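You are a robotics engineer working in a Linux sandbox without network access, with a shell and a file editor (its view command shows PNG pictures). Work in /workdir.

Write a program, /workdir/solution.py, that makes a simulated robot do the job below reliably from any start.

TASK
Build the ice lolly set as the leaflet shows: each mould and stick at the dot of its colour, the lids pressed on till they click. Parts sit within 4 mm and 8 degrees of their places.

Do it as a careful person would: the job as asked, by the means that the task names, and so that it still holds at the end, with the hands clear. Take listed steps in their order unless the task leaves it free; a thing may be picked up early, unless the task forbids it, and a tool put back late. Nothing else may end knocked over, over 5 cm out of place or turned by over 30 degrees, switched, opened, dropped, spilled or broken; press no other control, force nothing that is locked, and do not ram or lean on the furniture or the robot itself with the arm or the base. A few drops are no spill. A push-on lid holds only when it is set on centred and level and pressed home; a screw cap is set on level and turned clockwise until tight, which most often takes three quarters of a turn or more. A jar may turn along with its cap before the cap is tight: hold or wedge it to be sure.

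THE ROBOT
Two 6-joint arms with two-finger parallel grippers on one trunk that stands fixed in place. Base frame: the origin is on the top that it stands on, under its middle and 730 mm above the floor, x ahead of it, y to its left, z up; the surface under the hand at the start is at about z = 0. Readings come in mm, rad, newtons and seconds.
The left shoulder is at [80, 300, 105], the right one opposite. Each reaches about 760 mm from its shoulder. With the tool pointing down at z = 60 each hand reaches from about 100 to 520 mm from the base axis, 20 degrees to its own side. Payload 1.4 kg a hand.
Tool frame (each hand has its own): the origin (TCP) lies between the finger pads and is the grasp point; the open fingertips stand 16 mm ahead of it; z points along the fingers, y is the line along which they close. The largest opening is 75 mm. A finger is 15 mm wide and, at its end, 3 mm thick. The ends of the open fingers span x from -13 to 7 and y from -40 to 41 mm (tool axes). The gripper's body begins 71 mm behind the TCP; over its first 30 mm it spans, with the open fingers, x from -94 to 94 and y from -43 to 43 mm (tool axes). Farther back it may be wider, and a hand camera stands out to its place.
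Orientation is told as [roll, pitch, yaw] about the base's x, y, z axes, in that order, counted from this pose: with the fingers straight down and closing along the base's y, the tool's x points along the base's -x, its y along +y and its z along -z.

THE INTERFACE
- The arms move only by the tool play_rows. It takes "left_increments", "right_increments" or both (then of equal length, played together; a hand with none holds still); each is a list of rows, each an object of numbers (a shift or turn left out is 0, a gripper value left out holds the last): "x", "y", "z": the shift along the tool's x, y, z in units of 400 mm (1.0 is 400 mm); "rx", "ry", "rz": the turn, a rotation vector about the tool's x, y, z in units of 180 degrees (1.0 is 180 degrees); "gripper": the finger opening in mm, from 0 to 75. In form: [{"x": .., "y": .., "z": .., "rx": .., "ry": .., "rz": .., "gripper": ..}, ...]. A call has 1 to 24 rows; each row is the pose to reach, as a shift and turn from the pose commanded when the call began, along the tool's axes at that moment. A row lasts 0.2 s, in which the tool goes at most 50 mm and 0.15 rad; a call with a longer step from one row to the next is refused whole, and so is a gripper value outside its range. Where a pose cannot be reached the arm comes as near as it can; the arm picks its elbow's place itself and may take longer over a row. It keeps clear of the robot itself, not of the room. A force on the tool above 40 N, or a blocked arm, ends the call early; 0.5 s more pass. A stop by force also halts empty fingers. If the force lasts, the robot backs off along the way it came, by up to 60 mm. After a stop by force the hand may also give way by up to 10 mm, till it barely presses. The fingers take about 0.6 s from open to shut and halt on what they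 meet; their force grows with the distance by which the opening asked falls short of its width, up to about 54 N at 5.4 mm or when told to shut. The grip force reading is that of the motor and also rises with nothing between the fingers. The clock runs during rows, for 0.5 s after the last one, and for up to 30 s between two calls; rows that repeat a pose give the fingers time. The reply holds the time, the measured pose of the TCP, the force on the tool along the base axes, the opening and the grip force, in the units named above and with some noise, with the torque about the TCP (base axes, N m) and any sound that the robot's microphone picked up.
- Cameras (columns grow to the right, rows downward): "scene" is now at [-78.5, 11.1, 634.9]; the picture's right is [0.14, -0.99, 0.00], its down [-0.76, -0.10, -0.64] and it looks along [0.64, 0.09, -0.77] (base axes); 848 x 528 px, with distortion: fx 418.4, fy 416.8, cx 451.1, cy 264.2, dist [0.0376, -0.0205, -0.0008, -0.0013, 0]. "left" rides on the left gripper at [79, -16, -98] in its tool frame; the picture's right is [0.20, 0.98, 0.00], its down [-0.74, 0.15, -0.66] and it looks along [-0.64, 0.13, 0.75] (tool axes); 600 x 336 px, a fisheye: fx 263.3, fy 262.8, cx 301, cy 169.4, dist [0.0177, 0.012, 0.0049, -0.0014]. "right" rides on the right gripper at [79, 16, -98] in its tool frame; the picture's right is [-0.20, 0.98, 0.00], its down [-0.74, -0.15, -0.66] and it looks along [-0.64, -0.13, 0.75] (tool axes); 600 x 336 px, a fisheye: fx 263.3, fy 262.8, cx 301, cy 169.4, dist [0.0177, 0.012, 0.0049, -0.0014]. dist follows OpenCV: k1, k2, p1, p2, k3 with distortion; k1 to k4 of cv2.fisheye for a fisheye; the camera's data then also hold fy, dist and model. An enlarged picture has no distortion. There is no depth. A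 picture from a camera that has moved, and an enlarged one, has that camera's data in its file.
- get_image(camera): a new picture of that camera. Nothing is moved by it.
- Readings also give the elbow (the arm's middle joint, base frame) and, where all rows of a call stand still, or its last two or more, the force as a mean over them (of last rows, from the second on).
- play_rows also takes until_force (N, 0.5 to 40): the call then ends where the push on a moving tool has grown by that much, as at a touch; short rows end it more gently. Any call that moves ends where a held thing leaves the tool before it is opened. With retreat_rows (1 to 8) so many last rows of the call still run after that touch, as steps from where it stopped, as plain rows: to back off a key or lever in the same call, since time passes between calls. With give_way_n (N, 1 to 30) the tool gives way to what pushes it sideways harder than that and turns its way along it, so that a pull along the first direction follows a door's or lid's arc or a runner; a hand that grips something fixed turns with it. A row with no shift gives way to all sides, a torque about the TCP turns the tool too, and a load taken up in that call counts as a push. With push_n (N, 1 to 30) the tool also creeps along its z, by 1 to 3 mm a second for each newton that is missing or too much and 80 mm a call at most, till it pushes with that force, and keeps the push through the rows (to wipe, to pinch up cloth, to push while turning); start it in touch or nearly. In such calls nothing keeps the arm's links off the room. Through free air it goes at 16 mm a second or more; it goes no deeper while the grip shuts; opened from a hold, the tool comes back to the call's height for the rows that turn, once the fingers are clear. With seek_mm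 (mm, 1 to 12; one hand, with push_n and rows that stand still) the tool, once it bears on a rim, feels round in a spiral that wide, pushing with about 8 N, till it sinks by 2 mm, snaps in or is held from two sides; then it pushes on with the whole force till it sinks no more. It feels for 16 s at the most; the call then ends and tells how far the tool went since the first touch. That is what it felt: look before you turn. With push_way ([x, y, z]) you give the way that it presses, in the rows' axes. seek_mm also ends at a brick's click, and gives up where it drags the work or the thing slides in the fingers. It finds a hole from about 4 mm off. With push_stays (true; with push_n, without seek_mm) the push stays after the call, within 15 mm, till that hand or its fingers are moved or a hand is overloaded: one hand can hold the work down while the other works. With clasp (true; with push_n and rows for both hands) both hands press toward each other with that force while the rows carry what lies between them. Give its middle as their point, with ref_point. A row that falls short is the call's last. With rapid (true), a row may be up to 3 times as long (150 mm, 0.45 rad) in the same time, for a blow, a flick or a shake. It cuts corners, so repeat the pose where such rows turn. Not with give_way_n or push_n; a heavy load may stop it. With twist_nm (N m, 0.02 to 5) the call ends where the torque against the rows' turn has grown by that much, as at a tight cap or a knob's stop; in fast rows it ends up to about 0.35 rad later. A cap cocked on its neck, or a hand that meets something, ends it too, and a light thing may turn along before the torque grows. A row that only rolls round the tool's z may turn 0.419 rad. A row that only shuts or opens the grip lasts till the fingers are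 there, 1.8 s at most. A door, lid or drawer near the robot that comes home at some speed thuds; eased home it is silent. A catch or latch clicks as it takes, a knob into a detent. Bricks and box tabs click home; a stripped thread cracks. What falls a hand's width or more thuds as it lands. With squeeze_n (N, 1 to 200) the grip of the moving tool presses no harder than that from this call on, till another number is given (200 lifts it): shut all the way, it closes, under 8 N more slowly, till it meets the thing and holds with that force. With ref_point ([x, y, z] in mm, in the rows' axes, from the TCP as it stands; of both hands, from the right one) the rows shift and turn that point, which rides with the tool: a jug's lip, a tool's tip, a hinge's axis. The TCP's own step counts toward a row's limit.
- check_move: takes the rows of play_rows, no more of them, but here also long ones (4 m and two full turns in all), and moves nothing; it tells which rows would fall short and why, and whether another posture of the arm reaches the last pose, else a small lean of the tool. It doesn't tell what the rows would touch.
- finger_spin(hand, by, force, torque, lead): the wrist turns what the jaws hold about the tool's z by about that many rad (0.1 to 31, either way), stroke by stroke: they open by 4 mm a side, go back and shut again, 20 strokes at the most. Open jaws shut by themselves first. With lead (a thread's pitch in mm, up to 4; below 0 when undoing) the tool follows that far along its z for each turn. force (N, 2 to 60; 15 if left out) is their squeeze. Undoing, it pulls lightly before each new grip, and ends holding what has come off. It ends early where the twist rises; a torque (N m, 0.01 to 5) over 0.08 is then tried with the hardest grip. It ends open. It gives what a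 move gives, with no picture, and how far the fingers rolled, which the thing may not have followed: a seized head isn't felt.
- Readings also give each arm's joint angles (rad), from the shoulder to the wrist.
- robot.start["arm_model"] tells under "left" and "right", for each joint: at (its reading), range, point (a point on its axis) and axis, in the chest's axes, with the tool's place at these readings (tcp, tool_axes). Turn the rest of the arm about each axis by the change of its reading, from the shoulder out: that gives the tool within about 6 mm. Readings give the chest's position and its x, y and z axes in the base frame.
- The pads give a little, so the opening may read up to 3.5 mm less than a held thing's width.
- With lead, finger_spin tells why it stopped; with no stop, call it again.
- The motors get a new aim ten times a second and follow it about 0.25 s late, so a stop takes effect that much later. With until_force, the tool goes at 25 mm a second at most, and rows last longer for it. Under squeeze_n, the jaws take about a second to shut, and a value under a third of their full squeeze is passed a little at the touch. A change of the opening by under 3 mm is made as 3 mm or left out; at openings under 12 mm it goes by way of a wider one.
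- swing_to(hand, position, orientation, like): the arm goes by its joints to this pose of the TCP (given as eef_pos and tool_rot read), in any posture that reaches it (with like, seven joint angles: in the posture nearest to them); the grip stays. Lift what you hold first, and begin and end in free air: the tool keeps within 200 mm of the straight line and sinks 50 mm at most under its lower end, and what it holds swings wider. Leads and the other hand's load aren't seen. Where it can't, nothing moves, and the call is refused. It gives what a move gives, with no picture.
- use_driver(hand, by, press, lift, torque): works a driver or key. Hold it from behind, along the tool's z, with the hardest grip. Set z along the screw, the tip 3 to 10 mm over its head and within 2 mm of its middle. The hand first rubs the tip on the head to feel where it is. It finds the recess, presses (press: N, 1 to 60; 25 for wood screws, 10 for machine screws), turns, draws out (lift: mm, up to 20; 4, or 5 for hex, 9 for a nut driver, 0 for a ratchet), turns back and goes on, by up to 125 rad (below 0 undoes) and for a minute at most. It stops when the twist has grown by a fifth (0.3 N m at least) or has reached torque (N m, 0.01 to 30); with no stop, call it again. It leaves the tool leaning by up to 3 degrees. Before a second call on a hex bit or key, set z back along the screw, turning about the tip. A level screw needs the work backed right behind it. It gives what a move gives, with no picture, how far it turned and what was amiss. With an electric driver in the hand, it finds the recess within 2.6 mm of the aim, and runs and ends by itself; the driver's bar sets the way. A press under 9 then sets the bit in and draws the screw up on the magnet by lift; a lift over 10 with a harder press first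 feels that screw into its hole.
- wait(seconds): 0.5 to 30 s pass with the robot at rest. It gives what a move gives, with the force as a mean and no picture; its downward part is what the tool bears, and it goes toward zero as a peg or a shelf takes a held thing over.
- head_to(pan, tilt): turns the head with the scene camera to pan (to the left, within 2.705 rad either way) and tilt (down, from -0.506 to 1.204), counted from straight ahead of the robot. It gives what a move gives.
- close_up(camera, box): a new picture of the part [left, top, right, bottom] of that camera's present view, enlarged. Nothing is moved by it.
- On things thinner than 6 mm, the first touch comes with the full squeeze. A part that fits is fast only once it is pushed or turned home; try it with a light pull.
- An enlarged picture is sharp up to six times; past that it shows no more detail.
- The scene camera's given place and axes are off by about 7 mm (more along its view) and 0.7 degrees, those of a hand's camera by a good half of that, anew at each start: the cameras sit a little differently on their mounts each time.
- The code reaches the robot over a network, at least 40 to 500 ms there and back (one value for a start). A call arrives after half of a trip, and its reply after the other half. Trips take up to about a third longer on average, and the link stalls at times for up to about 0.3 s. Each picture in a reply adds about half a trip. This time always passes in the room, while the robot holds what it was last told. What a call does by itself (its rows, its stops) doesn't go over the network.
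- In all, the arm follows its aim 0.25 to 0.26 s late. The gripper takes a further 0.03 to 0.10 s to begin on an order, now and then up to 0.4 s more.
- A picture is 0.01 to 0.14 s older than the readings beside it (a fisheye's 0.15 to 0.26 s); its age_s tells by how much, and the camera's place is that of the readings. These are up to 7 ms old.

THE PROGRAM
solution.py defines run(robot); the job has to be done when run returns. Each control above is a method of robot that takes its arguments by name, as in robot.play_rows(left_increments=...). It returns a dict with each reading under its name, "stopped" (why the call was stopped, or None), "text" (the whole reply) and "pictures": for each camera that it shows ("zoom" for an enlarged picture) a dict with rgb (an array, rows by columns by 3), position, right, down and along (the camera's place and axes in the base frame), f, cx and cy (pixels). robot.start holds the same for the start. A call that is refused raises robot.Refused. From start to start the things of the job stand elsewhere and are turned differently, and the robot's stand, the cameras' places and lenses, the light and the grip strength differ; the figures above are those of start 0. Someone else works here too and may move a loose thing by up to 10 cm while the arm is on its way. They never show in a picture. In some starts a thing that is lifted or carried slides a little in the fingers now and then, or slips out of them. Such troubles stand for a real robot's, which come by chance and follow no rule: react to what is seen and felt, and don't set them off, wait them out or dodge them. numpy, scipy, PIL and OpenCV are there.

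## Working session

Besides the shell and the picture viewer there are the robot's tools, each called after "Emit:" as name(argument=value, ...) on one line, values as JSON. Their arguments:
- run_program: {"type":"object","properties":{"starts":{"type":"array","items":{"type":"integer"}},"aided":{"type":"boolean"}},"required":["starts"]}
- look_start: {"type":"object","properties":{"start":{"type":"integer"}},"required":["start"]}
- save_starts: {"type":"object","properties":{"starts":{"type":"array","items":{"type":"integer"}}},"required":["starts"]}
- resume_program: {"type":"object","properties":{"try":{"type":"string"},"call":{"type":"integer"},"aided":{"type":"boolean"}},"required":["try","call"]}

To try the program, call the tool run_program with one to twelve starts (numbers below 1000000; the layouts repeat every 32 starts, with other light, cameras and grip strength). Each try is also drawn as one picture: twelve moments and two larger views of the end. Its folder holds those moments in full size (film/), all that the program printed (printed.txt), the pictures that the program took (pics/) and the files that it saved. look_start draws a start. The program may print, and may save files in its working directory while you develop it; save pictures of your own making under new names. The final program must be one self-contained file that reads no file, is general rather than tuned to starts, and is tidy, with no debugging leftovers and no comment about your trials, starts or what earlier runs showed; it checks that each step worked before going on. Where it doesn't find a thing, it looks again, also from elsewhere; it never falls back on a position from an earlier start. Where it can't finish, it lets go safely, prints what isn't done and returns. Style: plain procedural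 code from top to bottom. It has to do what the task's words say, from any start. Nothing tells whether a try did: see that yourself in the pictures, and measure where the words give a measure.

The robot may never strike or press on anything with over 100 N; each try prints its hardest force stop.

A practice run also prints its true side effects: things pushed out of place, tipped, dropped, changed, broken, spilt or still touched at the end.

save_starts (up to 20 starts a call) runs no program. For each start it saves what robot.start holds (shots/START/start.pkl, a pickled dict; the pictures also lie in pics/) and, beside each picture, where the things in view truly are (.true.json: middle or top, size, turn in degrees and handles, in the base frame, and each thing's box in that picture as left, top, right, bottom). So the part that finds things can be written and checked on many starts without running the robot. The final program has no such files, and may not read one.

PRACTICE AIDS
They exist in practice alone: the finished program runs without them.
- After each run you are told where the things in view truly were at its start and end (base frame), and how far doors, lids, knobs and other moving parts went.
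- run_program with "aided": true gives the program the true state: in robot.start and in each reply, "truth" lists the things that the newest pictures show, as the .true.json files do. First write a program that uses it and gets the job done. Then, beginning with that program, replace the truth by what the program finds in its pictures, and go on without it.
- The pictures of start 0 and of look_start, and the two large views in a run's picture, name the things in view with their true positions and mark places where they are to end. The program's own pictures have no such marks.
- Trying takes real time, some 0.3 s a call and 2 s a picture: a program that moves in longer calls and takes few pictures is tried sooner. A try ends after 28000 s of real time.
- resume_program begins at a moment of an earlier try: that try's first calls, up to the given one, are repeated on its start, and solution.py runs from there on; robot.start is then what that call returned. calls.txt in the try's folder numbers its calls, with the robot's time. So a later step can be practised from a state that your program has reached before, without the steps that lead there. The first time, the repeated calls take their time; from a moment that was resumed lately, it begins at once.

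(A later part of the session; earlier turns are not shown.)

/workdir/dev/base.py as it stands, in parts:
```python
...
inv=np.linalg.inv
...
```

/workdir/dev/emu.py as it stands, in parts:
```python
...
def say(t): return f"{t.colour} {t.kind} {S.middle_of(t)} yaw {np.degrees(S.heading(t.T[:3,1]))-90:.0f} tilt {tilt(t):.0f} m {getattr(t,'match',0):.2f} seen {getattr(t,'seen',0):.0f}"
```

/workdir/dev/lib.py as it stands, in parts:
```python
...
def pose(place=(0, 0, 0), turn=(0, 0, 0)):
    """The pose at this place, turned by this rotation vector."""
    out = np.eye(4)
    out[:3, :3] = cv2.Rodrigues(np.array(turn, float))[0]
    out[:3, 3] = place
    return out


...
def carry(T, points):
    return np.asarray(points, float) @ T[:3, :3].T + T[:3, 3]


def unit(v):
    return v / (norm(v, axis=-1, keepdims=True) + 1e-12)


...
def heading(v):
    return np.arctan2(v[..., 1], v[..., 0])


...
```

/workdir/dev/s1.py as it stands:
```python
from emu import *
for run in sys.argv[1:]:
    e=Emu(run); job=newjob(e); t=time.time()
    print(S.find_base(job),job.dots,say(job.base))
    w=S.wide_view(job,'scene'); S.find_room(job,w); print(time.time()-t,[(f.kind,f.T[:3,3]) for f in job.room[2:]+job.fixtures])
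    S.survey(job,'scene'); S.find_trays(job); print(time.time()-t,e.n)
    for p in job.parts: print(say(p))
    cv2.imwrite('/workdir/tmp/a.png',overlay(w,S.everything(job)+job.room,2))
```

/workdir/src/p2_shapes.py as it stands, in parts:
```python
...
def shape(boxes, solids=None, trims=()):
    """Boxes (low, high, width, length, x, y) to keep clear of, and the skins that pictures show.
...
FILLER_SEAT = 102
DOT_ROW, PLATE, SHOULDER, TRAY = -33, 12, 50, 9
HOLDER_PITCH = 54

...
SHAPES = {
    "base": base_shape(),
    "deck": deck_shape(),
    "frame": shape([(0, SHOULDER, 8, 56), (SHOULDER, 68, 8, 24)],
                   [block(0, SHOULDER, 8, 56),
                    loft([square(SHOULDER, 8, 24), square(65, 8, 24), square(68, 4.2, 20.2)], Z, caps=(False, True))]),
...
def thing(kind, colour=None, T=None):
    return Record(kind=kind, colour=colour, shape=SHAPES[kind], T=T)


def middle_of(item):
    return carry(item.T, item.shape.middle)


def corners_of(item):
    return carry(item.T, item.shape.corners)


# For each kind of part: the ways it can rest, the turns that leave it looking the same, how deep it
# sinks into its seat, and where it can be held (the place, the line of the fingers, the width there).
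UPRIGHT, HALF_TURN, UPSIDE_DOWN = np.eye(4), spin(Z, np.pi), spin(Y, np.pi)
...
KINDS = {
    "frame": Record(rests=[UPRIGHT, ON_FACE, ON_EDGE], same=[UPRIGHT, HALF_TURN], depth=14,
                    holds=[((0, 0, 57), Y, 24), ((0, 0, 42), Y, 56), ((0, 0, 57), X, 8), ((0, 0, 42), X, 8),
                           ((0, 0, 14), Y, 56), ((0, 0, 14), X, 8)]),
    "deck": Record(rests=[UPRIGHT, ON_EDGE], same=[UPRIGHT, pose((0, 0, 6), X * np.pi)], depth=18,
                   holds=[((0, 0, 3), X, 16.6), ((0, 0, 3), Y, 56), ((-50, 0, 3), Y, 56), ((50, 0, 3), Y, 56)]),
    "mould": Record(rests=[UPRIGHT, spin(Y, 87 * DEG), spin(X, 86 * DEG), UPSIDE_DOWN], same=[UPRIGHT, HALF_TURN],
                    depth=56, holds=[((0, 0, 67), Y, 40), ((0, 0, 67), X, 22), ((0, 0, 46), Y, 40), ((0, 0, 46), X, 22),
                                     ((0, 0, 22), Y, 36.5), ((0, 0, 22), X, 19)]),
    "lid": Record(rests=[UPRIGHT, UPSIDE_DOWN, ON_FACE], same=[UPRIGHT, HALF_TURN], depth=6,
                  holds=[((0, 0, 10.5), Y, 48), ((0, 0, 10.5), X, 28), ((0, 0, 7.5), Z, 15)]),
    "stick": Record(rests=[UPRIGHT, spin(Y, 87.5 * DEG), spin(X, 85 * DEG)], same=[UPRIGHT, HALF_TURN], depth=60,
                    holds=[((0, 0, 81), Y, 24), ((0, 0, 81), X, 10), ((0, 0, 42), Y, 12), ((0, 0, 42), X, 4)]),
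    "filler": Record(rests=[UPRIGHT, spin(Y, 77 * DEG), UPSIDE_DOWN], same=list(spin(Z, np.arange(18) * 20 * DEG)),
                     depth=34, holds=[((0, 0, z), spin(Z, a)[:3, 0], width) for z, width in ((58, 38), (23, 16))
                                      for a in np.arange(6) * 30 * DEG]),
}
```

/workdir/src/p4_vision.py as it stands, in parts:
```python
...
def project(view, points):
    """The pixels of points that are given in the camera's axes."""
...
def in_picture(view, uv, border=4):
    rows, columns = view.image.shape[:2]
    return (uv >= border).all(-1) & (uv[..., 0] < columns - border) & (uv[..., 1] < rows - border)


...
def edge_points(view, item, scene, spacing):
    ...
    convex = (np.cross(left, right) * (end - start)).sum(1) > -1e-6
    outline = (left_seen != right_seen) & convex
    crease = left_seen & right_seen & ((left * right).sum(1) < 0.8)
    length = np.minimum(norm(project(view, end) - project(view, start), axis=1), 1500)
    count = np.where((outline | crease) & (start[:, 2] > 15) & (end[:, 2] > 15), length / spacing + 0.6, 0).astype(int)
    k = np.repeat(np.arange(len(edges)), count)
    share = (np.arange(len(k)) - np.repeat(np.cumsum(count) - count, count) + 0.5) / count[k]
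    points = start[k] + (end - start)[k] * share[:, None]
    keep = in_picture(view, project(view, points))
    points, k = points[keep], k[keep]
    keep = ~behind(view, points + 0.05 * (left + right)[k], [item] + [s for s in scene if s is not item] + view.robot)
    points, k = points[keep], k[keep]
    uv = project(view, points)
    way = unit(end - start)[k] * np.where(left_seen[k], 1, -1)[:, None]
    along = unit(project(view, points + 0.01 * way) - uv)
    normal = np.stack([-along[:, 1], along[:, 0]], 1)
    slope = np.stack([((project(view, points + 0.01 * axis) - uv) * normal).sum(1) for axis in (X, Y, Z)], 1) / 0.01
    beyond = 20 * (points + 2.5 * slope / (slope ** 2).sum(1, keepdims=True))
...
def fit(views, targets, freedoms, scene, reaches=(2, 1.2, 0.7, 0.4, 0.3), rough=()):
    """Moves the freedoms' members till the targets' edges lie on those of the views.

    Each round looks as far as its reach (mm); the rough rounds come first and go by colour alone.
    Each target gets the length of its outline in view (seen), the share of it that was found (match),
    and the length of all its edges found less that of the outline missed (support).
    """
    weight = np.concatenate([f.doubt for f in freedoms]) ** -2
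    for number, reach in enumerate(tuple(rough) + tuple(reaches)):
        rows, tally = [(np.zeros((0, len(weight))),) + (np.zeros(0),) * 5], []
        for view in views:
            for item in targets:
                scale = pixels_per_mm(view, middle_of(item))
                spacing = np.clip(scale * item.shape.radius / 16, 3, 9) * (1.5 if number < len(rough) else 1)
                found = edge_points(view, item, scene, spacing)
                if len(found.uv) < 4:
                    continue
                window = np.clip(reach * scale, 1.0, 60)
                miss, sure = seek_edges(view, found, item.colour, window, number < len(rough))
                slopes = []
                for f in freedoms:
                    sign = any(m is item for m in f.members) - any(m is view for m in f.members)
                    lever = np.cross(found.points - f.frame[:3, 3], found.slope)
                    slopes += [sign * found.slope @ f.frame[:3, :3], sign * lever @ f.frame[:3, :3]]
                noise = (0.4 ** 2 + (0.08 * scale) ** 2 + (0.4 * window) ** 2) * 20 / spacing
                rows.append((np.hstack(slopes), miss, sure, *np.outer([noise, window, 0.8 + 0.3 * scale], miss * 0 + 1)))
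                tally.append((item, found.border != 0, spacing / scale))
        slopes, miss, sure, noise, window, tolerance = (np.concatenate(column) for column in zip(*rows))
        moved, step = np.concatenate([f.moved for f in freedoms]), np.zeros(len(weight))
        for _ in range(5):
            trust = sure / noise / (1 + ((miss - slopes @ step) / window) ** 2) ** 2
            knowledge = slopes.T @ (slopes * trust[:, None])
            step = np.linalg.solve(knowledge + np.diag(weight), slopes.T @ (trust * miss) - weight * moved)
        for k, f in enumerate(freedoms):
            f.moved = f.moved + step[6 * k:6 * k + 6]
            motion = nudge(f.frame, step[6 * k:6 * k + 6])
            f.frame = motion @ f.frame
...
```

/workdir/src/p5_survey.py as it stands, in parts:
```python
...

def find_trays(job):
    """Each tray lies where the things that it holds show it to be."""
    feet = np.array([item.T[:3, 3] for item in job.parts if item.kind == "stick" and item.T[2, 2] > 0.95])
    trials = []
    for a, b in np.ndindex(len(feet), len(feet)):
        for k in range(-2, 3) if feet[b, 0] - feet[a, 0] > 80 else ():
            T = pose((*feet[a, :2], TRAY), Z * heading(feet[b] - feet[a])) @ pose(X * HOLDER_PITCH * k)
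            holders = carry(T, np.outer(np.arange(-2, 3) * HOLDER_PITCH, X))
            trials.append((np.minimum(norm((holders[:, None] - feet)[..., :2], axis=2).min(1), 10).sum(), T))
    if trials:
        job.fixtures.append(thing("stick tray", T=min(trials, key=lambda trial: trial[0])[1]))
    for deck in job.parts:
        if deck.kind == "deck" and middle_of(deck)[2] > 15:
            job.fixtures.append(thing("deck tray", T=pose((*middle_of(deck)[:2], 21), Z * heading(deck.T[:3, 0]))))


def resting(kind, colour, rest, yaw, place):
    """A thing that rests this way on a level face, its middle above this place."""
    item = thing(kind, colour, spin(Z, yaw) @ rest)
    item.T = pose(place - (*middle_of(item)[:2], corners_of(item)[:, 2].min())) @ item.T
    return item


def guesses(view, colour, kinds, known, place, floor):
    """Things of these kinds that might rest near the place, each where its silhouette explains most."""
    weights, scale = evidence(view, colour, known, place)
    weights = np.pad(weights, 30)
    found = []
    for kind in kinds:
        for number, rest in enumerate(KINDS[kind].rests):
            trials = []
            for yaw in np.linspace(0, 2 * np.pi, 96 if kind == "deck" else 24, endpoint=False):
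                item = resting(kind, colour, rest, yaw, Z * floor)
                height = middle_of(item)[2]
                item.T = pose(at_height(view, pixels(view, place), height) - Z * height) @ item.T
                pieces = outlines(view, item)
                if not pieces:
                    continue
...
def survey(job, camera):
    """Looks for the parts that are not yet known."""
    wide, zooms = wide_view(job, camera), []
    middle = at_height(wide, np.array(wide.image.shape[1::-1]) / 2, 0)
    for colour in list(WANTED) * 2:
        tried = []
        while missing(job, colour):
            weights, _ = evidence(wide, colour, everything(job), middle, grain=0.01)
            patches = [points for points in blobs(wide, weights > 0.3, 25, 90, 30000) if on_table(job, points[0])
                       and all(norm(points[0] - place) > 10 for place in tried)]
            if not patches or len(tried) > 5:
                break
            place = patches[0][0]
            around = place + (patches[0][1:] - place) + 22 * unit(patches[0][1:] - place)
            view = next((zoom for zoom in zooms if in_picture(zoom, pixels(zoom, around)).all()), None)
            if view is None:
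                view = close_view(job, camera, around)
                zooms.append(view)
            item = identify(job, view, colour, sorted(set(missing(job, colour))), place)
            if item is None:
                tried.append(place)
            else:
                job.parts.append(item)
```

View /workdir/tmp/a.png

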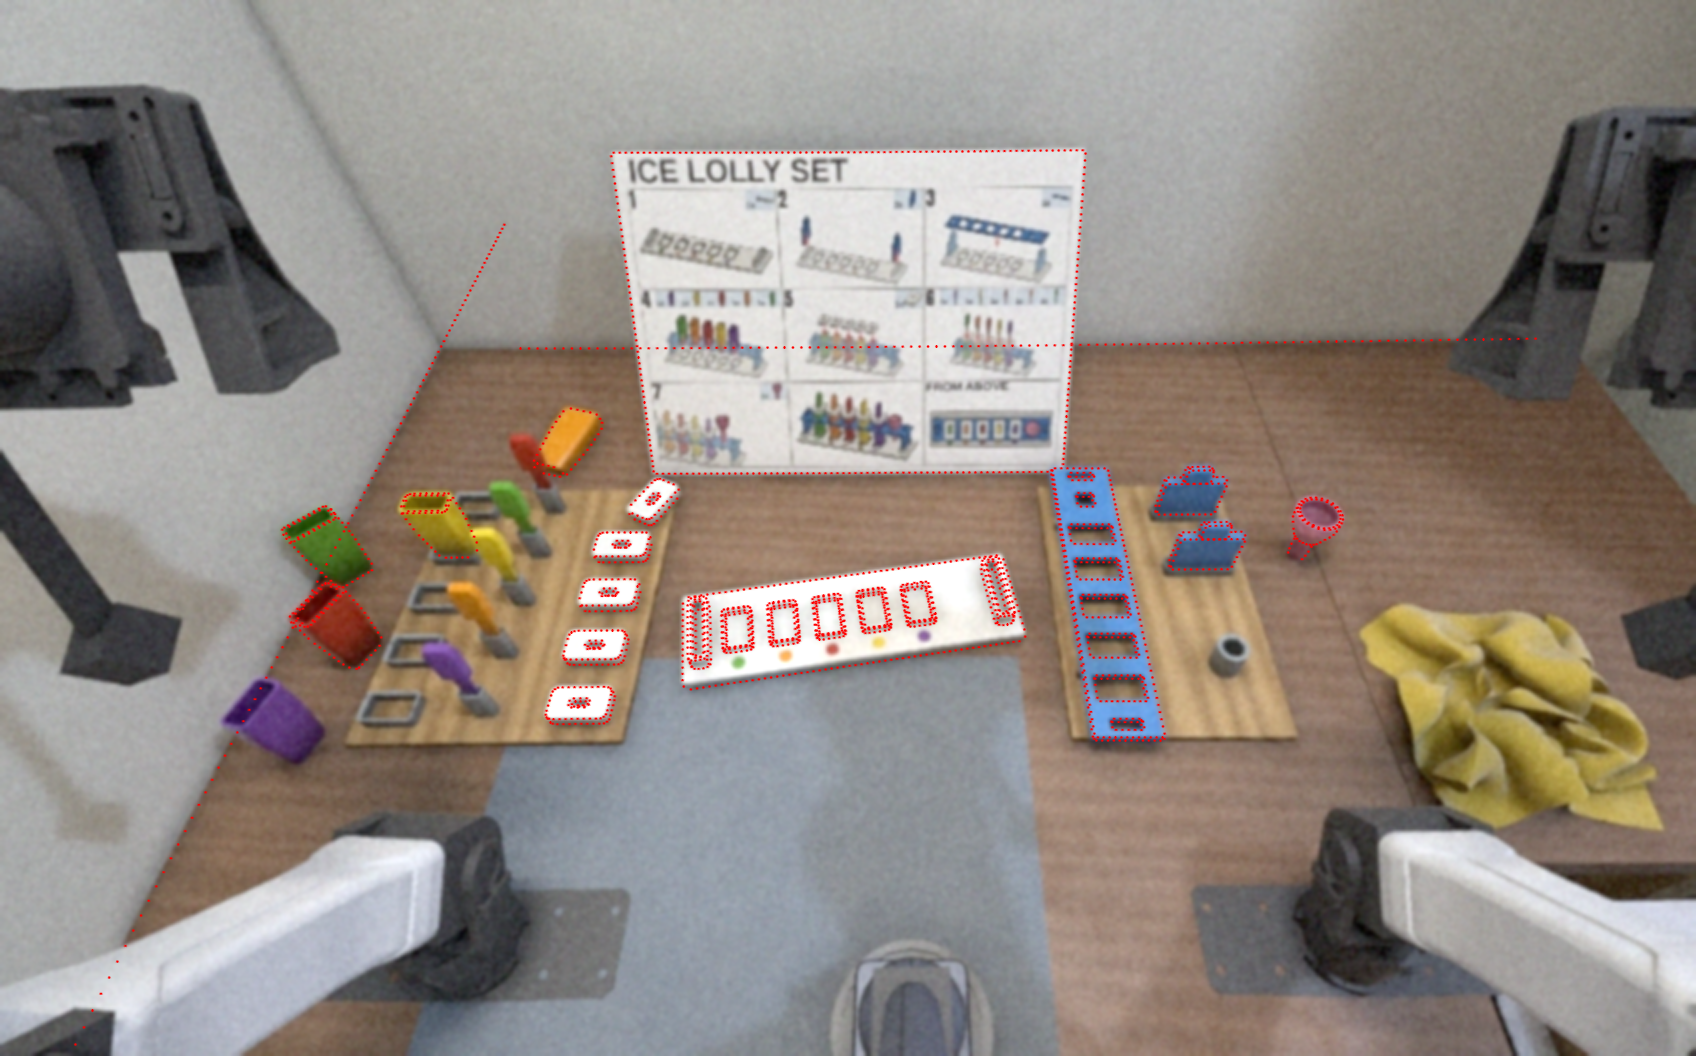

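```bash
cd /workdir/dev; export OMP_NUM_THREADS=1 OPENBLAS_NUM_THREADS=1; python3 - <<'E'
s=open('../src/p2_shapes.py').read()
s=s.replace("shape=SHAPES[kind], T=T)","shape=SHAPES[kind], T=T, sunk=-1, seat=None)")
s=s.replace("depth=14,","depth=14, sunk=10,").replace("depth=18,","depth=18, sunk=-1,").replace("depth=56, holds","depth=56, sunk=12,\n                    holds").replace("                                     ((0, 0, 22), Y, 36.5)","                           ((0, 0, 22), Y, 36.5)").replace("depth=6,","depth=6, sunk=-1,").replace("same=[UPRIGHT, HALF_TURN], depth=60,","same=[UPRIGHT, HALF_TURN],\n                    depth=60, sunk=38,").replace("depth=34, holds=[","depth=34, sunk=-1,\n                     holds=[").replace("                                      for a in np.arange(6)","                            for a in np.arange(6)")
s=s.replace("""how deep it
# sinks into its seat, and where it can be held (the place, the line of the fingers, the width there).""","""how deep it
# goes into its seat and into a holder, and where it can be held (place, line of the fingers, width).""")
open('../src/p2_shapes.py','w').write(s)
s=open('../src/p4_vision.py').read()
s=s.replace("    keep = in_picture(view, project(view, points))\n","    keep = in_picture(view, project(view, points)) & (carry(inv(M), points)[:, 2] > item.sunk)\n")
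s=s.replace("    weight = np.concatenate([f.doubt for f in freedoms]) ** -2\n","    # Besides, the outlines in each view may all lie a little too far in or out.\n    weight = np.concatenate([f.doubt for f in freedoms] + [np.full(len(views), 0.4)]) ** -2\n")
s=s.replace("                noise = (0.4","                slopes += [found.border[:, None] * (other is view) for other in views]\n                noise = (0.4")
s=s.replace("        moved, step = np.concatenate([f.moved for f in freedoms]), np.zeros(len(weight))","        moved, step = np.concatenate([f.moved for f in freedoms] + [np.zeros(len(views))]), np.zeros(len(weight))")
open('../src/p4_vision.py','w').write(s)
s=open('../src/p5_survey.py').read()
a=s.index("def find_trays"); b=s.index("def resting")
s=s[:a]+'''def bring_down(view, item, level):
    """Slides the item along the camera's line of sight till it stands at this level."""
    ray = unit(middle_of(item) - view.T[:3, 3])
    item.T = pose(ray * (level - corners_of(item)[:, 2].min()) / min(ray[2], -0.3)) @ item.T


def level_under(job, item):
    """The height of the table, or of the tray, under the item."""
    for tray in job.fixtures:
        off = carry(inv(tray.T), middle_of(item)) - tray.shape.middle
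        if tray.kind.endswith("tray") and (np.abs(off) < tray.shape.half)[:2].all():
            return tray.T[2, 3] if tray.kind.startswith(item.kind) else TRAY
    return 0


def put_on_its_level(job, view, item):
    for _ in range(2):
        level = level_under(job, item)
        if abs(corners_of(item)[:, 2].min() - level) < 25:
            bring_down(view, item, level)


def find_trays(job, view):
    """Each tray lies where the things that it holds show it to be."""
    sticks = [item for item in job.parts if item.kind == "stick" and item.T[2, 2] > 0.95]
    for stick in sticks:
        bring_down(view, stick, TRAY)
    feet, trials = np.array([middle_of(stick) for stick in sticks]), []
    for a, b in np.ndindex(len(feet), len(feet)):
        for k in range(-2, 3) if feet[b, 0] - feet[a, 0] > 80 else ():
            T = pose((*feet[a, :2], TRAY), Z * heading(feet[b] - feet[a])) @ pose(X * HOLDER_PITCH * k)
            holders = carry(T, np.outer(np.arange(-2, 3) * HOLDER_PITCH, X))
            trials.append((np.minimum(norm((holders[:, None] - feet)[..., :2], axis=2).min(1), 10).sum(), T))
    if trials:
        job.fixtures.append(thing("stick tray", T=min(trials, key=lambda trial: trial[0])[1]))
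    for deck in job.parts:
        if deck.kind == "deck":
            bring_down(view, deck, RAILS)
            job.fixtures.append(thing("deck tray", T=pose((*middle_of(deck)[:2], RAILS), Z * heading(deck.T[:3, 0]))))
    for item in job.parts:
        put_on_its_level(job, view, item)


'''+s[b:]
s=s.replace('''    item.T = pose(place - (*middle_of(item)[:2], corners_of(item)[:, 2].min())) @ item.T
''','''    item.T = pose(place - (*middle_of(item)[:2], corners_of(item)[:, 2].min())) @ item.T
    item.sunk = KINDS[kind].sunk if rest is UPRIGHT else -1
''')
s=s.replace('''            else:
                job.parts.append(item)''','''            else:
                put_on_its_level(job, view, item)
                job.parts.append(item)''')
s=s.replace("around = place + (patches[0][1:] - place) + 22 * unit(patches[0][1:] - place)","around = patches[0][1:] + 22 * unit(patches[0][1:] - place)")
s=s.replace("for number, rest in enumerate(KINDS[kind].rests):","for rest in KINDS[kind].rests:")
open('../src/p5_survey.py','w').write(s)
s=open('../src/p2_shapes.py').read()
s=s.replace("DOT_ROW, PLATE, SHOULDER, TRAY = -33, 12, 50, 9\nHOLDER_PITCH = 54","DOT_ROW, PLATE, SHOULDER = -33, 12, 50\nTRAY, RAILS, HOLDER_PITCH = 9, 21, 54")
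open('../src/p2_shapes.py','w').write(s)
s=open('s1.py').read()
s=s.replace("S.find_trays(job)","S.find_trays(job,w)")
s=s.replace("for run in","""oi=S.identify
def idf(job,view,colour,kinds,place):
    r=oi(job,view,colour,kinds,place)
    if r is None:
        print('  none',colour,kinds,place,[say(g) for g in last[:2]])
    return r
og=S.guesses
def gs(*a):
    global last
    r=og(*a)
    if a[-1]==5: last=r
    return r
S.identify=idf; S.guesses=gs
for run in""")
open('s1.py','w').write(s)
E
python3 s1.py ../runs/013_start0
```

```text
True ['green', 'orange', 'red', 'yellow', 'purple'] white base [325.7  50.4  13. ] yaw -81 tilt 0 m 0.98 seen 942
0.48777008056640625 [('wall', array([ 712.3, -101.3,    0. ])), ('wall', array([373.9, 545.9,   0. ])), ('leaflet', array([508.1,  51. ,   1.9]))]
  none purple ['mould', 'stick'] [221.6 498.8  25. ] ['purple mould [232.9 516.   -2.3] yaw 57 tilt 90 m 0.58 seen 283', 'purple mould [219.3 495.1  24.5] yaw 74 tilt 4 m 0.51 seen 192']
  none purple ['mould'] [702.1 200.8  25. ] ['purple mould [554.   16.1  15.6] yaw 0 tilt 87 m 0.00 seen 0', 'purple mould [535.3  22.6  24.5] yaw 90 tilt 86 m 0.00 seen 0']
  none yellow ['mould', 'stick'] [ 179.4 -455.8   25. ] ['yellow mould [ 156.9 -431.5   48.1] yaw -241 tilt 11 m 0.12 seen 178', 'yellow mould [ 169.8 -464.4   15. ] yaw -64 tilt 101 m 0.15 seen 206']
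  none yellow ['mould', 'stick'] [ 257.3 -504.7   25. ] ['yellow mould [ 247.  -497.6   29.8] yaw -109 tilt 86 m 0.12 seen 285', 'yellow mould [ 250.2 -491.8   20.6] yaw -102 tilt 78 m 0.14 seen 332']
  none yellow ['stick'] [ 278.2 -425.6   25. ] ['yellow stick [ 274.2 -512.1    7.9] yaw -130 tilt 102 m 0.17 seen 333', 'yellow stick [ 291.6 -454.6    3.2] yaw 46 tilt 78 m 0.16 seen 317']
  none yellow ['stick'] [ 212.  -547.9   25. ] ['yellow stick [ 197.1 -468.9   13.1] yaw -143 tilt 90 m 0.14 seen 355', 'yellow stick [ 198.1 -469.5   12.4] yaw -157 tilt 77 m 0.13 seen 342']
  none purple ['mould'] [221.6 498.8  25. ] ['purple mould [232.9 516.   -2.3] yaw 57 tilt 90 m 0.58 seen 283', 'purple mould [219.3 495.1  24.5] yaw 74 tilt 4 m 0.51 seen 192']
  none purple ['mould'] [702.1 200.8  25. ] ['purple mould [554.   16.1  15.6] yaw 0 tilt 87 m 0.00 seen 0', 'purple mould [535.3  22.6  24.5] yaw 90 tilt 86 m 0.00 seen 0']
13.436639785766602 16
blue deck [ 342.9 -170.4   26.4] yaw 0 tilt 1 m 0.91 seen 1420
blue frame [ 375.4 -266.7   43.1] yaw -179 tilt 0 m 0.94 seen 138
blue frame [ 440.4 -266.4   43.2] yaw 1 tilt 0 m 0.96 seen 141
purple stick [235.4 342.6  58.1] yaw -182 tilt 2 m 0.82 seen 142
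yellow mould [397.1 417.8  46.6] yaw 0 tilt 0 m 0.92 seen 176
yellow stick [342.9 342.7  58.1] yaw -1 tilt 2 m 0.90 seen 127
red mould [297.6 472.6  37.6] yaw 69 tilt 0 m 0.75 seen 187
red stick [450.8 343.2  58.1] yaw -3 tilt 3 m 0.91 seen 149
orange mould [542.2 356.1  11.1] yaw -16 tilt 86 m 0.95 seen 209
orange stick [289.3 342.9  58.1] yaw -2 tilt 2 m 0.86 seen 147
green mould [382.2 515.9  37.7] yaw 46 tilt 1 m 0.99 seen 203
green stick [395.2 342.9  58.1] yaw -2 tilt 1 m 0.89 seen 149
pink filler [ 397.1 -364.4   32. ] yaw 1 tilt 0 m 0.86 seen 212
white lid [235.2 265.   16.6] yaw -0 tilt 0 m 1.00 seen 160
white lid [289.3 265.2  16.6] yaw 0 tilt 0 m 1.00 seen 155
white lid [343.3 265.4  16.6] yaw 0 tilt 0 m 1.00 seen 149
white lid [397.4 265.6  16.5] yaw 0 tilt 0 m 1.00 seen 146
white lid [453.4 246.8  16.5] yaw 63 tilt 0 m 1.00 seen 139
```

```bash
cd /workdir; ls; wc -l src/*.py dev/*.py; cat src/p1_geometry.py src/p2_shapes.py
```

```text
dev
pics
runs
shots
solution.py
src
start0
tmp
    84 src/p1_geometry.py
   189 src/p2_shapes.py
   142 src/p3_arm.py
   255 src/p4_vision.py
   284 src/p5_survey.py
    23 src/p6_motion.py
    96 dev/base.py
    22 dev/e1.py
    23 dev/e2.py
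    28 dev/e3.py
    26 dev/e4.py
    21 dev/e5.py
    36 dev/e6.py
    13 dev/e7.py
    34 dev/emu.py
   138 dev/fit0.py
    18 dev/kin0.py
   977 dev/lib.py
    11 dev/m1.py
    22 dev/m2.py
    15 dev/m3.py
    23 dev/m4.py
    26 dev/m5.py
    33 dev/meas.py
    19 dev/mont.py
    21 dev/s1.py
     9 dev/t1.py
    13 dev/t2.py
    23 dev/t3.py
    23 dev/t4.py
    18 dev/t5.py
    31 dev/t6.py
     9 dev/t7.py
    26 dev/t8.py
    14 dev/t9.py
  2745 total
"""Builds the ice lolly set: end frames, deck, moulds, lids, sticks and filler, in the leaflet's order.

Every thing has a small shape model whose edges are fitted to the pictures. The stand's base also
serves to calibrate the scene camera and both arms. Lengths are in mm, angles in rad, and a pose is
a 4 x 4 matrix in the robot's base frame.
"""
from types import SimpleNamespace as Record

import cv2
import numpy as np
from numpy.linalg import inv, norm
from scipy.optimize import least_squares

# ---------------------------------------------------------------- poses

DEG = np.pi / 180
X, Y, Z = np.eye(3)


def pose(place=(0, 0, 0), turn=(0, 0, 0)):
    """The pose at this place, turned by this rotation vector."""
    out = np.eye(4)
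    out[:3, :3] = cv2.Rodrigues(np.array(turn, float))[0]
    out[:3, 3] = place
    return out


def spin(axis, angle):
    """The turn about an axis; for many angles, many turns."""
    cross = np.zeros((4, 4))
    cross[:3, :3] = np.cross(np.eye(3), axis)
    angle = np.asarray(angle, float)[..., None, None]
    return np.eye(4) + np.sin(angle) * cross + (1 - np.cos(angle)) * (cross @ cross)


def raised(T, height):
    return pose(Z * height) @ T


def turn_of(T):
    """The rotation vector of a pose."""
    return cv2.Rodrigues(np.ascontiguousarray(T[:3, :3]))[0].ravel()


def carry(T, points):
    return np.asarray(points, float) @ T[:3, :3].T + T[:3, 3]


def unit(v):
    return v / (norm(v, axis=-1, keepdims=True) + 1e-12)


def nudge(frame, step):
    """The motion that shifts and turns by the six numbers of step, along the axes of frame."""
    return frame @ pose(step[:3], step[3:]) @ inv(frame)


def offset(frame, motion):
    """The six numbers of a motion along the axes of frame: the inverse of nudge."""
    local = inv(frame) @ motion @ frame
    return np.r_[local[:3, 3], turn_of(local)]


def blend(A, B, share):
    """The pose at this share of the straight way from A to B."""
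    out = A @ pose(turn=turn_of(inv(A) @ B) * share)
    out[:3, 3] = A[:3, 3] + (B[:3, 3] - A[:3, 3]) * share
    return out


def gap_between(A, B):
    """Distance and angle between two poses."""
    return norm(A[:3, 3] - B[:3, 3]), norm(turn_of(inv(A) @ B))


def heading(v):
    return np.arctan2(v[..., 1], v[..., 0])


def spread(shift, rise, tilt, yaw):
    """How far a pose may be off: sideways and up in mm, in tilt and yaw in degrees."""
    return np.array([shift, shift, rise, tilt * DEG, tilt * DEG, yaw * DEG])


# ---------------------------------------------------------------- shapes

def oblong(z, width, length, radius=0.0, at=(0, 0), steps=3):
    """A level ring of points: a rectangle with rounded corners."""
    points = []
    for k, (sx, sy) in enumerate([(1, 1), (-1, 1), (-1, -1), (1, -1)]):
        for a in (k + np.arange(steps + 1) / max(steps, 1)) * np.pi / 2:
            points.append([at[0] + sx * (width / 2 - radius) + radius * np.cos(a),
                           at[1] + sy * (length / 2 - radius) + radius * np.sin(a), z])
    return np.array(points)


def square(z, width, length, at=(0, 0)):
    return oblong(z, width, length, 0, at, 0)


def circle(z, diameter, at=(0, 0), count=24):
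    a = np.arange(count) * 2 * np.pi / count
    return np.stack([at[0] + diameter / 2 * np.cos(a), at[1] + diameter / 2 * np.sin(a), np.full(count, z)], 1)


def loft(rings, first=-Z, last=Z, caps=(True, True)):
    """A skin over rings, as edges (both ends, normals to the left and right) and triangles.

    first and last are the normals of the faces that adjoin the first and the last ring.
    """
    here = np.array(rings, float)
    onward = np.roll(here, -1, 1)
    count = here.shape[1]
    sides = unit(np.cross(onward[1:] - here[:-1], here[1:] - onward[:-1]))
    normals = np.concatenate([np.tile(first, (1, count, 1)), sides, np.tile(last, (1, count, 1))])
    edges = [np.stack([here, onward, normals[1:], normals[:-1]], 2),
             np.stack([here[:-1], here[1:], np.roll(sides, 1, 1), sides], 2)]
    faces = [np.stack([here[:-1], onward[:-1], onward[1:]], 2), np.stack([here[:-1], onward[1:], here[1:]], 2)]
    for capped, ring in zip(caps, (here[0][::-1], here[-1])):
        if capped:
            faces.append(np.stack([np.tile(ring[0], (count - 2, 1)), ring[1:-1], ring[2:]], 1))
    return np.concatenate([e.reshape(-1, 4, 3) for e in edges]), np.concatenate([f.reshape(-1, 3, 3) for f in faces])


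def boss(rings):
    """A hollow wall that stands on a level face."""
    return loft(rings, first=Z, caps=(False, False))


def block(low, high, width, length, x=0, y=0):
    return loft([square(low, width, length, (x, y)), square(high, width, length, (x, y))])


def filling(box):
    """A block that hides what lies behind it, but has no edges to look for."""
    edges, faces = block(*box)
    return edges[:0], faces


def balls_in(middle, half):
    """Balls (x, y, z, radius) that fill a box."""
    radius = half.min()
    counts = np.ceil(2 * (half - radius) / max(1.6 * radius, 9)).astype(int) + 1
    grid = np.meshgrid(*[np.linspace(radius - h, h - radius, min(n, 24)) for h, n in zip(half, counts)])
    return np.c_[np.stack(grid, -1).reshape(-1, 3) + middle, np.full(grid[0].size, radius)]


def shape(boxes, solids=None, trims=()):
    """Boxes (low, high, width, length, x, y) to keep clear of, and the skins that pictures show.

    The solids make the silhouette; the trims add detail to them.
    """
    solids = solids or [filling(box) for box in boxes]
    boxes = np.array([(tuple(box) + (0, 0))[:6] for box in boxes], float)
    middles, halves = np.c_[boxes[:, 4:], boxes[:, :2].mean(1)], np.c_[boxes[:, 2:4], boxes[:, 1] - boxes[:, 0]] / 2
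    edges, faces = (np.concatenate(column) for column in zip(*solids, *trims))
    lumps = [np.unique(skin[1].reshape(-1, 3), axis=0) for skin in solids]
    low, high = (middles - halves).min(0), (middles + halves).max(0)
    return Record(edges=edges, faces=faces, lumps=lumps, corners=np.concatenate(lumps), middle=(low + high) / 2,
                  half=(high - low) / 2, radius=norm(high - low) / 2, box_middles=middles, box_halves=halves,
                  balls=np.concatenate([balls_in(*box) for box in zip(middles, halves)]))


SEATS = [-100, -60, -20, 20, 60]     # along the base: the five moulds' rims, with the dots before them
SOCKETS = [-132, 132]
FILLER_SEAT = 102
DOT_ROW, PLATE, SHOULDER = -33, 12, 50
TRAY, RAILS, HOLDER_PITCH = 9, 21, 54


def base_shape():
    arc = np.linspace(0.05, np.pi / 2, 4)
    edge = [(2.8 * (1 - np.cos(a)), 2.8 * np.sin(a)) for a in arc]
    edge += [(PLATE - z, r) for z, r in edge[::-1]]
    rim = [(PLATE, 25.7, 42.1, 3.6), (18, 25.7, 42.1, 3.6), (18, 23.5, 39.8, 2), (16, 19.6, 36, 0.5),
           (PLATE, 19.6, 36, 0.5)]
    socket = [(PLATE, 16.7, 64.7, 4.5), (26, 16.7, 64.7, 4.5), (26, 11.5, 59.5, 1.5), (24.5, 8.55, 56.55, 0.3),
              (PLATE, 8.55, 56.55, 0.3)]
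    return shape([(0, PLATE, 296, 90), (PLATE, 18, 186, 42, -20, 0)] + [(PLATE, 26, 17, 65, x, 0) for x in SOCKETS],
                 [loft([oblong(z, 290.4 + 2 * r, 84.4 + 2 * r, r) for z, r in edge])],
                 [boss([oblong(*ring, (x, 0), 2) for ring in profile])
                  for profile, places in ((rim, SEATS), (socket, SOCKETS)) for x in places])


def deck_shape():
    holes = sorted([(x, 23.4, 41.5) for x in SEATS] + [(x, 9.5, 25.4) for x in SOCKETS] + [(FILLER_SEAT, 17.2, 17.2)])
    ends = [-143] + [x + side * width / 2 for x, width, _ in holes for side in (-1, 1)] + [143]
    boxes = [(0, 6, b - a, 56, (a + b) / 2, 0) for a, b in zip(ends[::2], ends[1::2])]
    boxes += [(0, 6, width, 28 - length / 2, x, side * (14 + length / 4))
              for x, width, length in holes for side in (-1, 1)]
    walls = [loft([square(z, width, length, (x, 0)) for z in (6, 0)], Z, -Z, (False, False))
             for x, width, length in holes]
    return shape(boxes, trims=walls + [loft([square(z, 286, 56) for z in (0, 6)], caps=(False, False))])


def rounded(*rings):
    return loft([oblong(*ring) for ring in rings])


def turned(*rings):
    return loft([circle(*ring) for ring in rings])


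SHAPES = {
    "base": base_shape(),
    "deck": deck_shape(),
    "frame": shape([(0, SHOULDER, 8, 56), (SHOULDER, 68, 8, 24)],
                   [block(0, SHOULDER, 8, 56),
                    loft([square(SHOULDER, 8, 24), square(65, 8, 24), square(68, 4.2, 20.2)], Z, caps=(False, True))]),
    "mould": shape([(0, 20, 19, 36), (20, 75, 22, 40)],
                   [rounded((0, 16, 33, 4), (44, 22, 40, 4.7), (75, 22, 40, 4.7), (75, 17.5, 35.5, 2.8),
                            (40, 17.5, 35.5, 2.8))]),
    "lid": shape([(0, 6, 17, 35), (6, 15, 28, 48)],
                 [rounded((6, 28, 48, 5), (15, 28, 48, 5), (15, 8, 16, 0.3), (13, 4.6, 12.6, 0.2), (6.5, 4.6, 12.6, 0.2)),
                  rounded((0, 15, 33, 2), (2, 17, 35, 2.5), (6, 17, 35, 2.5))]),
    "stick": shape([(0, 60, 4, 12), (60, 98, 10, 24)],
                   [rounded((0, 4, 12, 1), (60, 4, 12, 1)),
                    rounded((60, 8.2, 21.6, 3), (66, 10, 24, 3), (90, 10, 24, 3), (98, 8, 18, 3))]),
    "filler": shape([(0, 34, 16, 16), (34, 46, 28, 28), (46, 64, 38, 24), (46, 64, 24, 38)],
                    [turned((0, 12.4), (12, 16), (34, 16)),
                     turned((34, 24), (52, 38), (64, 38), (64, 34), (52, 34), (38, 20))]),
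    "dot": shape([(0, 0.1, 12, 12)], [loft([circle(0, 12, count=12)])]),
    # The tray of the sticks and moulds, from the middle stick's foot, and that of the deck, from the deck's.
    "stick tray": shape([(-TRAY, 0, 270, 220, 0, -5)]
                        + [(0, 35, 11.5, 19.5, HOLDER_PITCH * k, 0) for k in range(-2, 3)]
                        + [(0, 12, 27, 44, HOLDER_PITCH * k, 74) for k in range(-2, 3)]),
    "deck tray": shape([(-21, -12, 270, 180, 0, -50), (-12, 0, 10, 66, -76, 0), (-12, 0, 10, 66, 76, 0),
                        (-12, -2, 14.5, 64, 30, -96), (-12, -2, 14.5, 64, 95, -96), (-12, 15, 27, 27, -66, -97)]),
    "leaflet": shape([(0, 303, 80, 424, 40, 0)], [block(0, 300, 2, 420, 1, 0)]),
    "wall": shape([(0, 1500, 200, 3000, 100, 0)]),
    "table": shape([(-100, 0, 3000, 3000)]),
    "post": shape([(0, 30, 110, 110), (0, 800, 70, 70, -20, 0)]),
}


def thing(kind, colour=None, T=None):
    return Record(kind=kind, colour=colour, shape=SHAPES[kind], T=T, sunk=-1, seat=None)


def middle_of(item):
    return carry(item.T, item.shape.middle)


def corners_of(item):
    return carry(item.T, item.shape.corners)


# For each kind of part: the ways it can rest, the turns that leave it looking the same, how deep it
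# goes into its seat and into a holder, and where it can be held (place, line of the fingers, width).
UPRIGHT, HALF_TURN, UPSIDE_DOWN = np.eye(4), spin(Z, np.pi), spin(Y, np.pi)
ON_FACE, ON_EDGE = spin(Y, np.pi / 2), spin(X, np.pi / 2)
KINDS = {
    "frame": Record(rests=[UPRIGHT, ON_FACE, ON_EDGE], same=[UPRIGHT, HALF_TURN], depth=14, sunk=10,
                    holds=[((0, 0, 57), Y, 24), ((0, 0, 42), Y, 56), ((0, 0, 57), X, 8), ((0, 0, 42), X, 8),
                           ((0, 0, 14), Y, 56), ((0, 0, 14), X, 8)]),
    "deck": Record(rests=[UPRIGHT, ON_EDGE], same=[UPRIGHT, pose((0, 0, 6), X * np.pi)], depth=18, sunk=-1,
                   holds=[((0, 0, 3), X, 16.6), ((0, 0, 3), Y, 56), ((-50, 0, 3), Y, 56), ((50, 0, 3), Y, 56)]),
    "mould": Record(rests=[UPRIGHT, spin(Y, 87 * DEG), spin(X, 86 * DEG), UPSIDE_DOWN], same=[UPRIGHT, HALF_TURN],
                    depth=56, sunk=12,
                    holds=[((0, 0, 67), Y, 40), ((0, 0, 67), X, 22), ((0, 0, 46), Y, 40), ((0, 0, 46), X, 22),
                           ((0, 0, 22), Y, 36.5), ((0, 0, 22), X, 19)]),
    "lid": Record(rests=[UPRIGHT, UPSIDE_DOWN, ON_FACE], same=[UPRIGHT, HALF_TURN], depth=6, sunk=-1,
                  holds=[((0, 0, 10.5), Y, 48), ((0, 0, 10.5), X, 28), ((0, 0, 7.5), Z, 15)]),
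    "stick": Record(rests=[UPRIGHT, spin(Y, 87.5 * DEG), spin(X, 85 * DEG)], same=[UPRIGHT, HALF_TURN],
                    depth=60, sunk=38,
                    holds=[((0, 0, 81), Y, 24), ((0, 0, 81), X, 10), ((0, 0, 42), Y, 12), ((0, 0, 42), X, 4)]),
    "filler": Record(rests=[UPRIGHT, spin(Y, 77 * DEG), UPSIDE_DOWN], same=list(spin(Z, np.arange(18) * 20 * DEG)),
                     depth=34, sunk=-1,
                     holds=[((0, 0, z), spin(Z, a)[:3, 0], width) for z, width in ((58, 38), (23, 16))
                            for a in np.arange(6) * 30 * DEG]),
}
```

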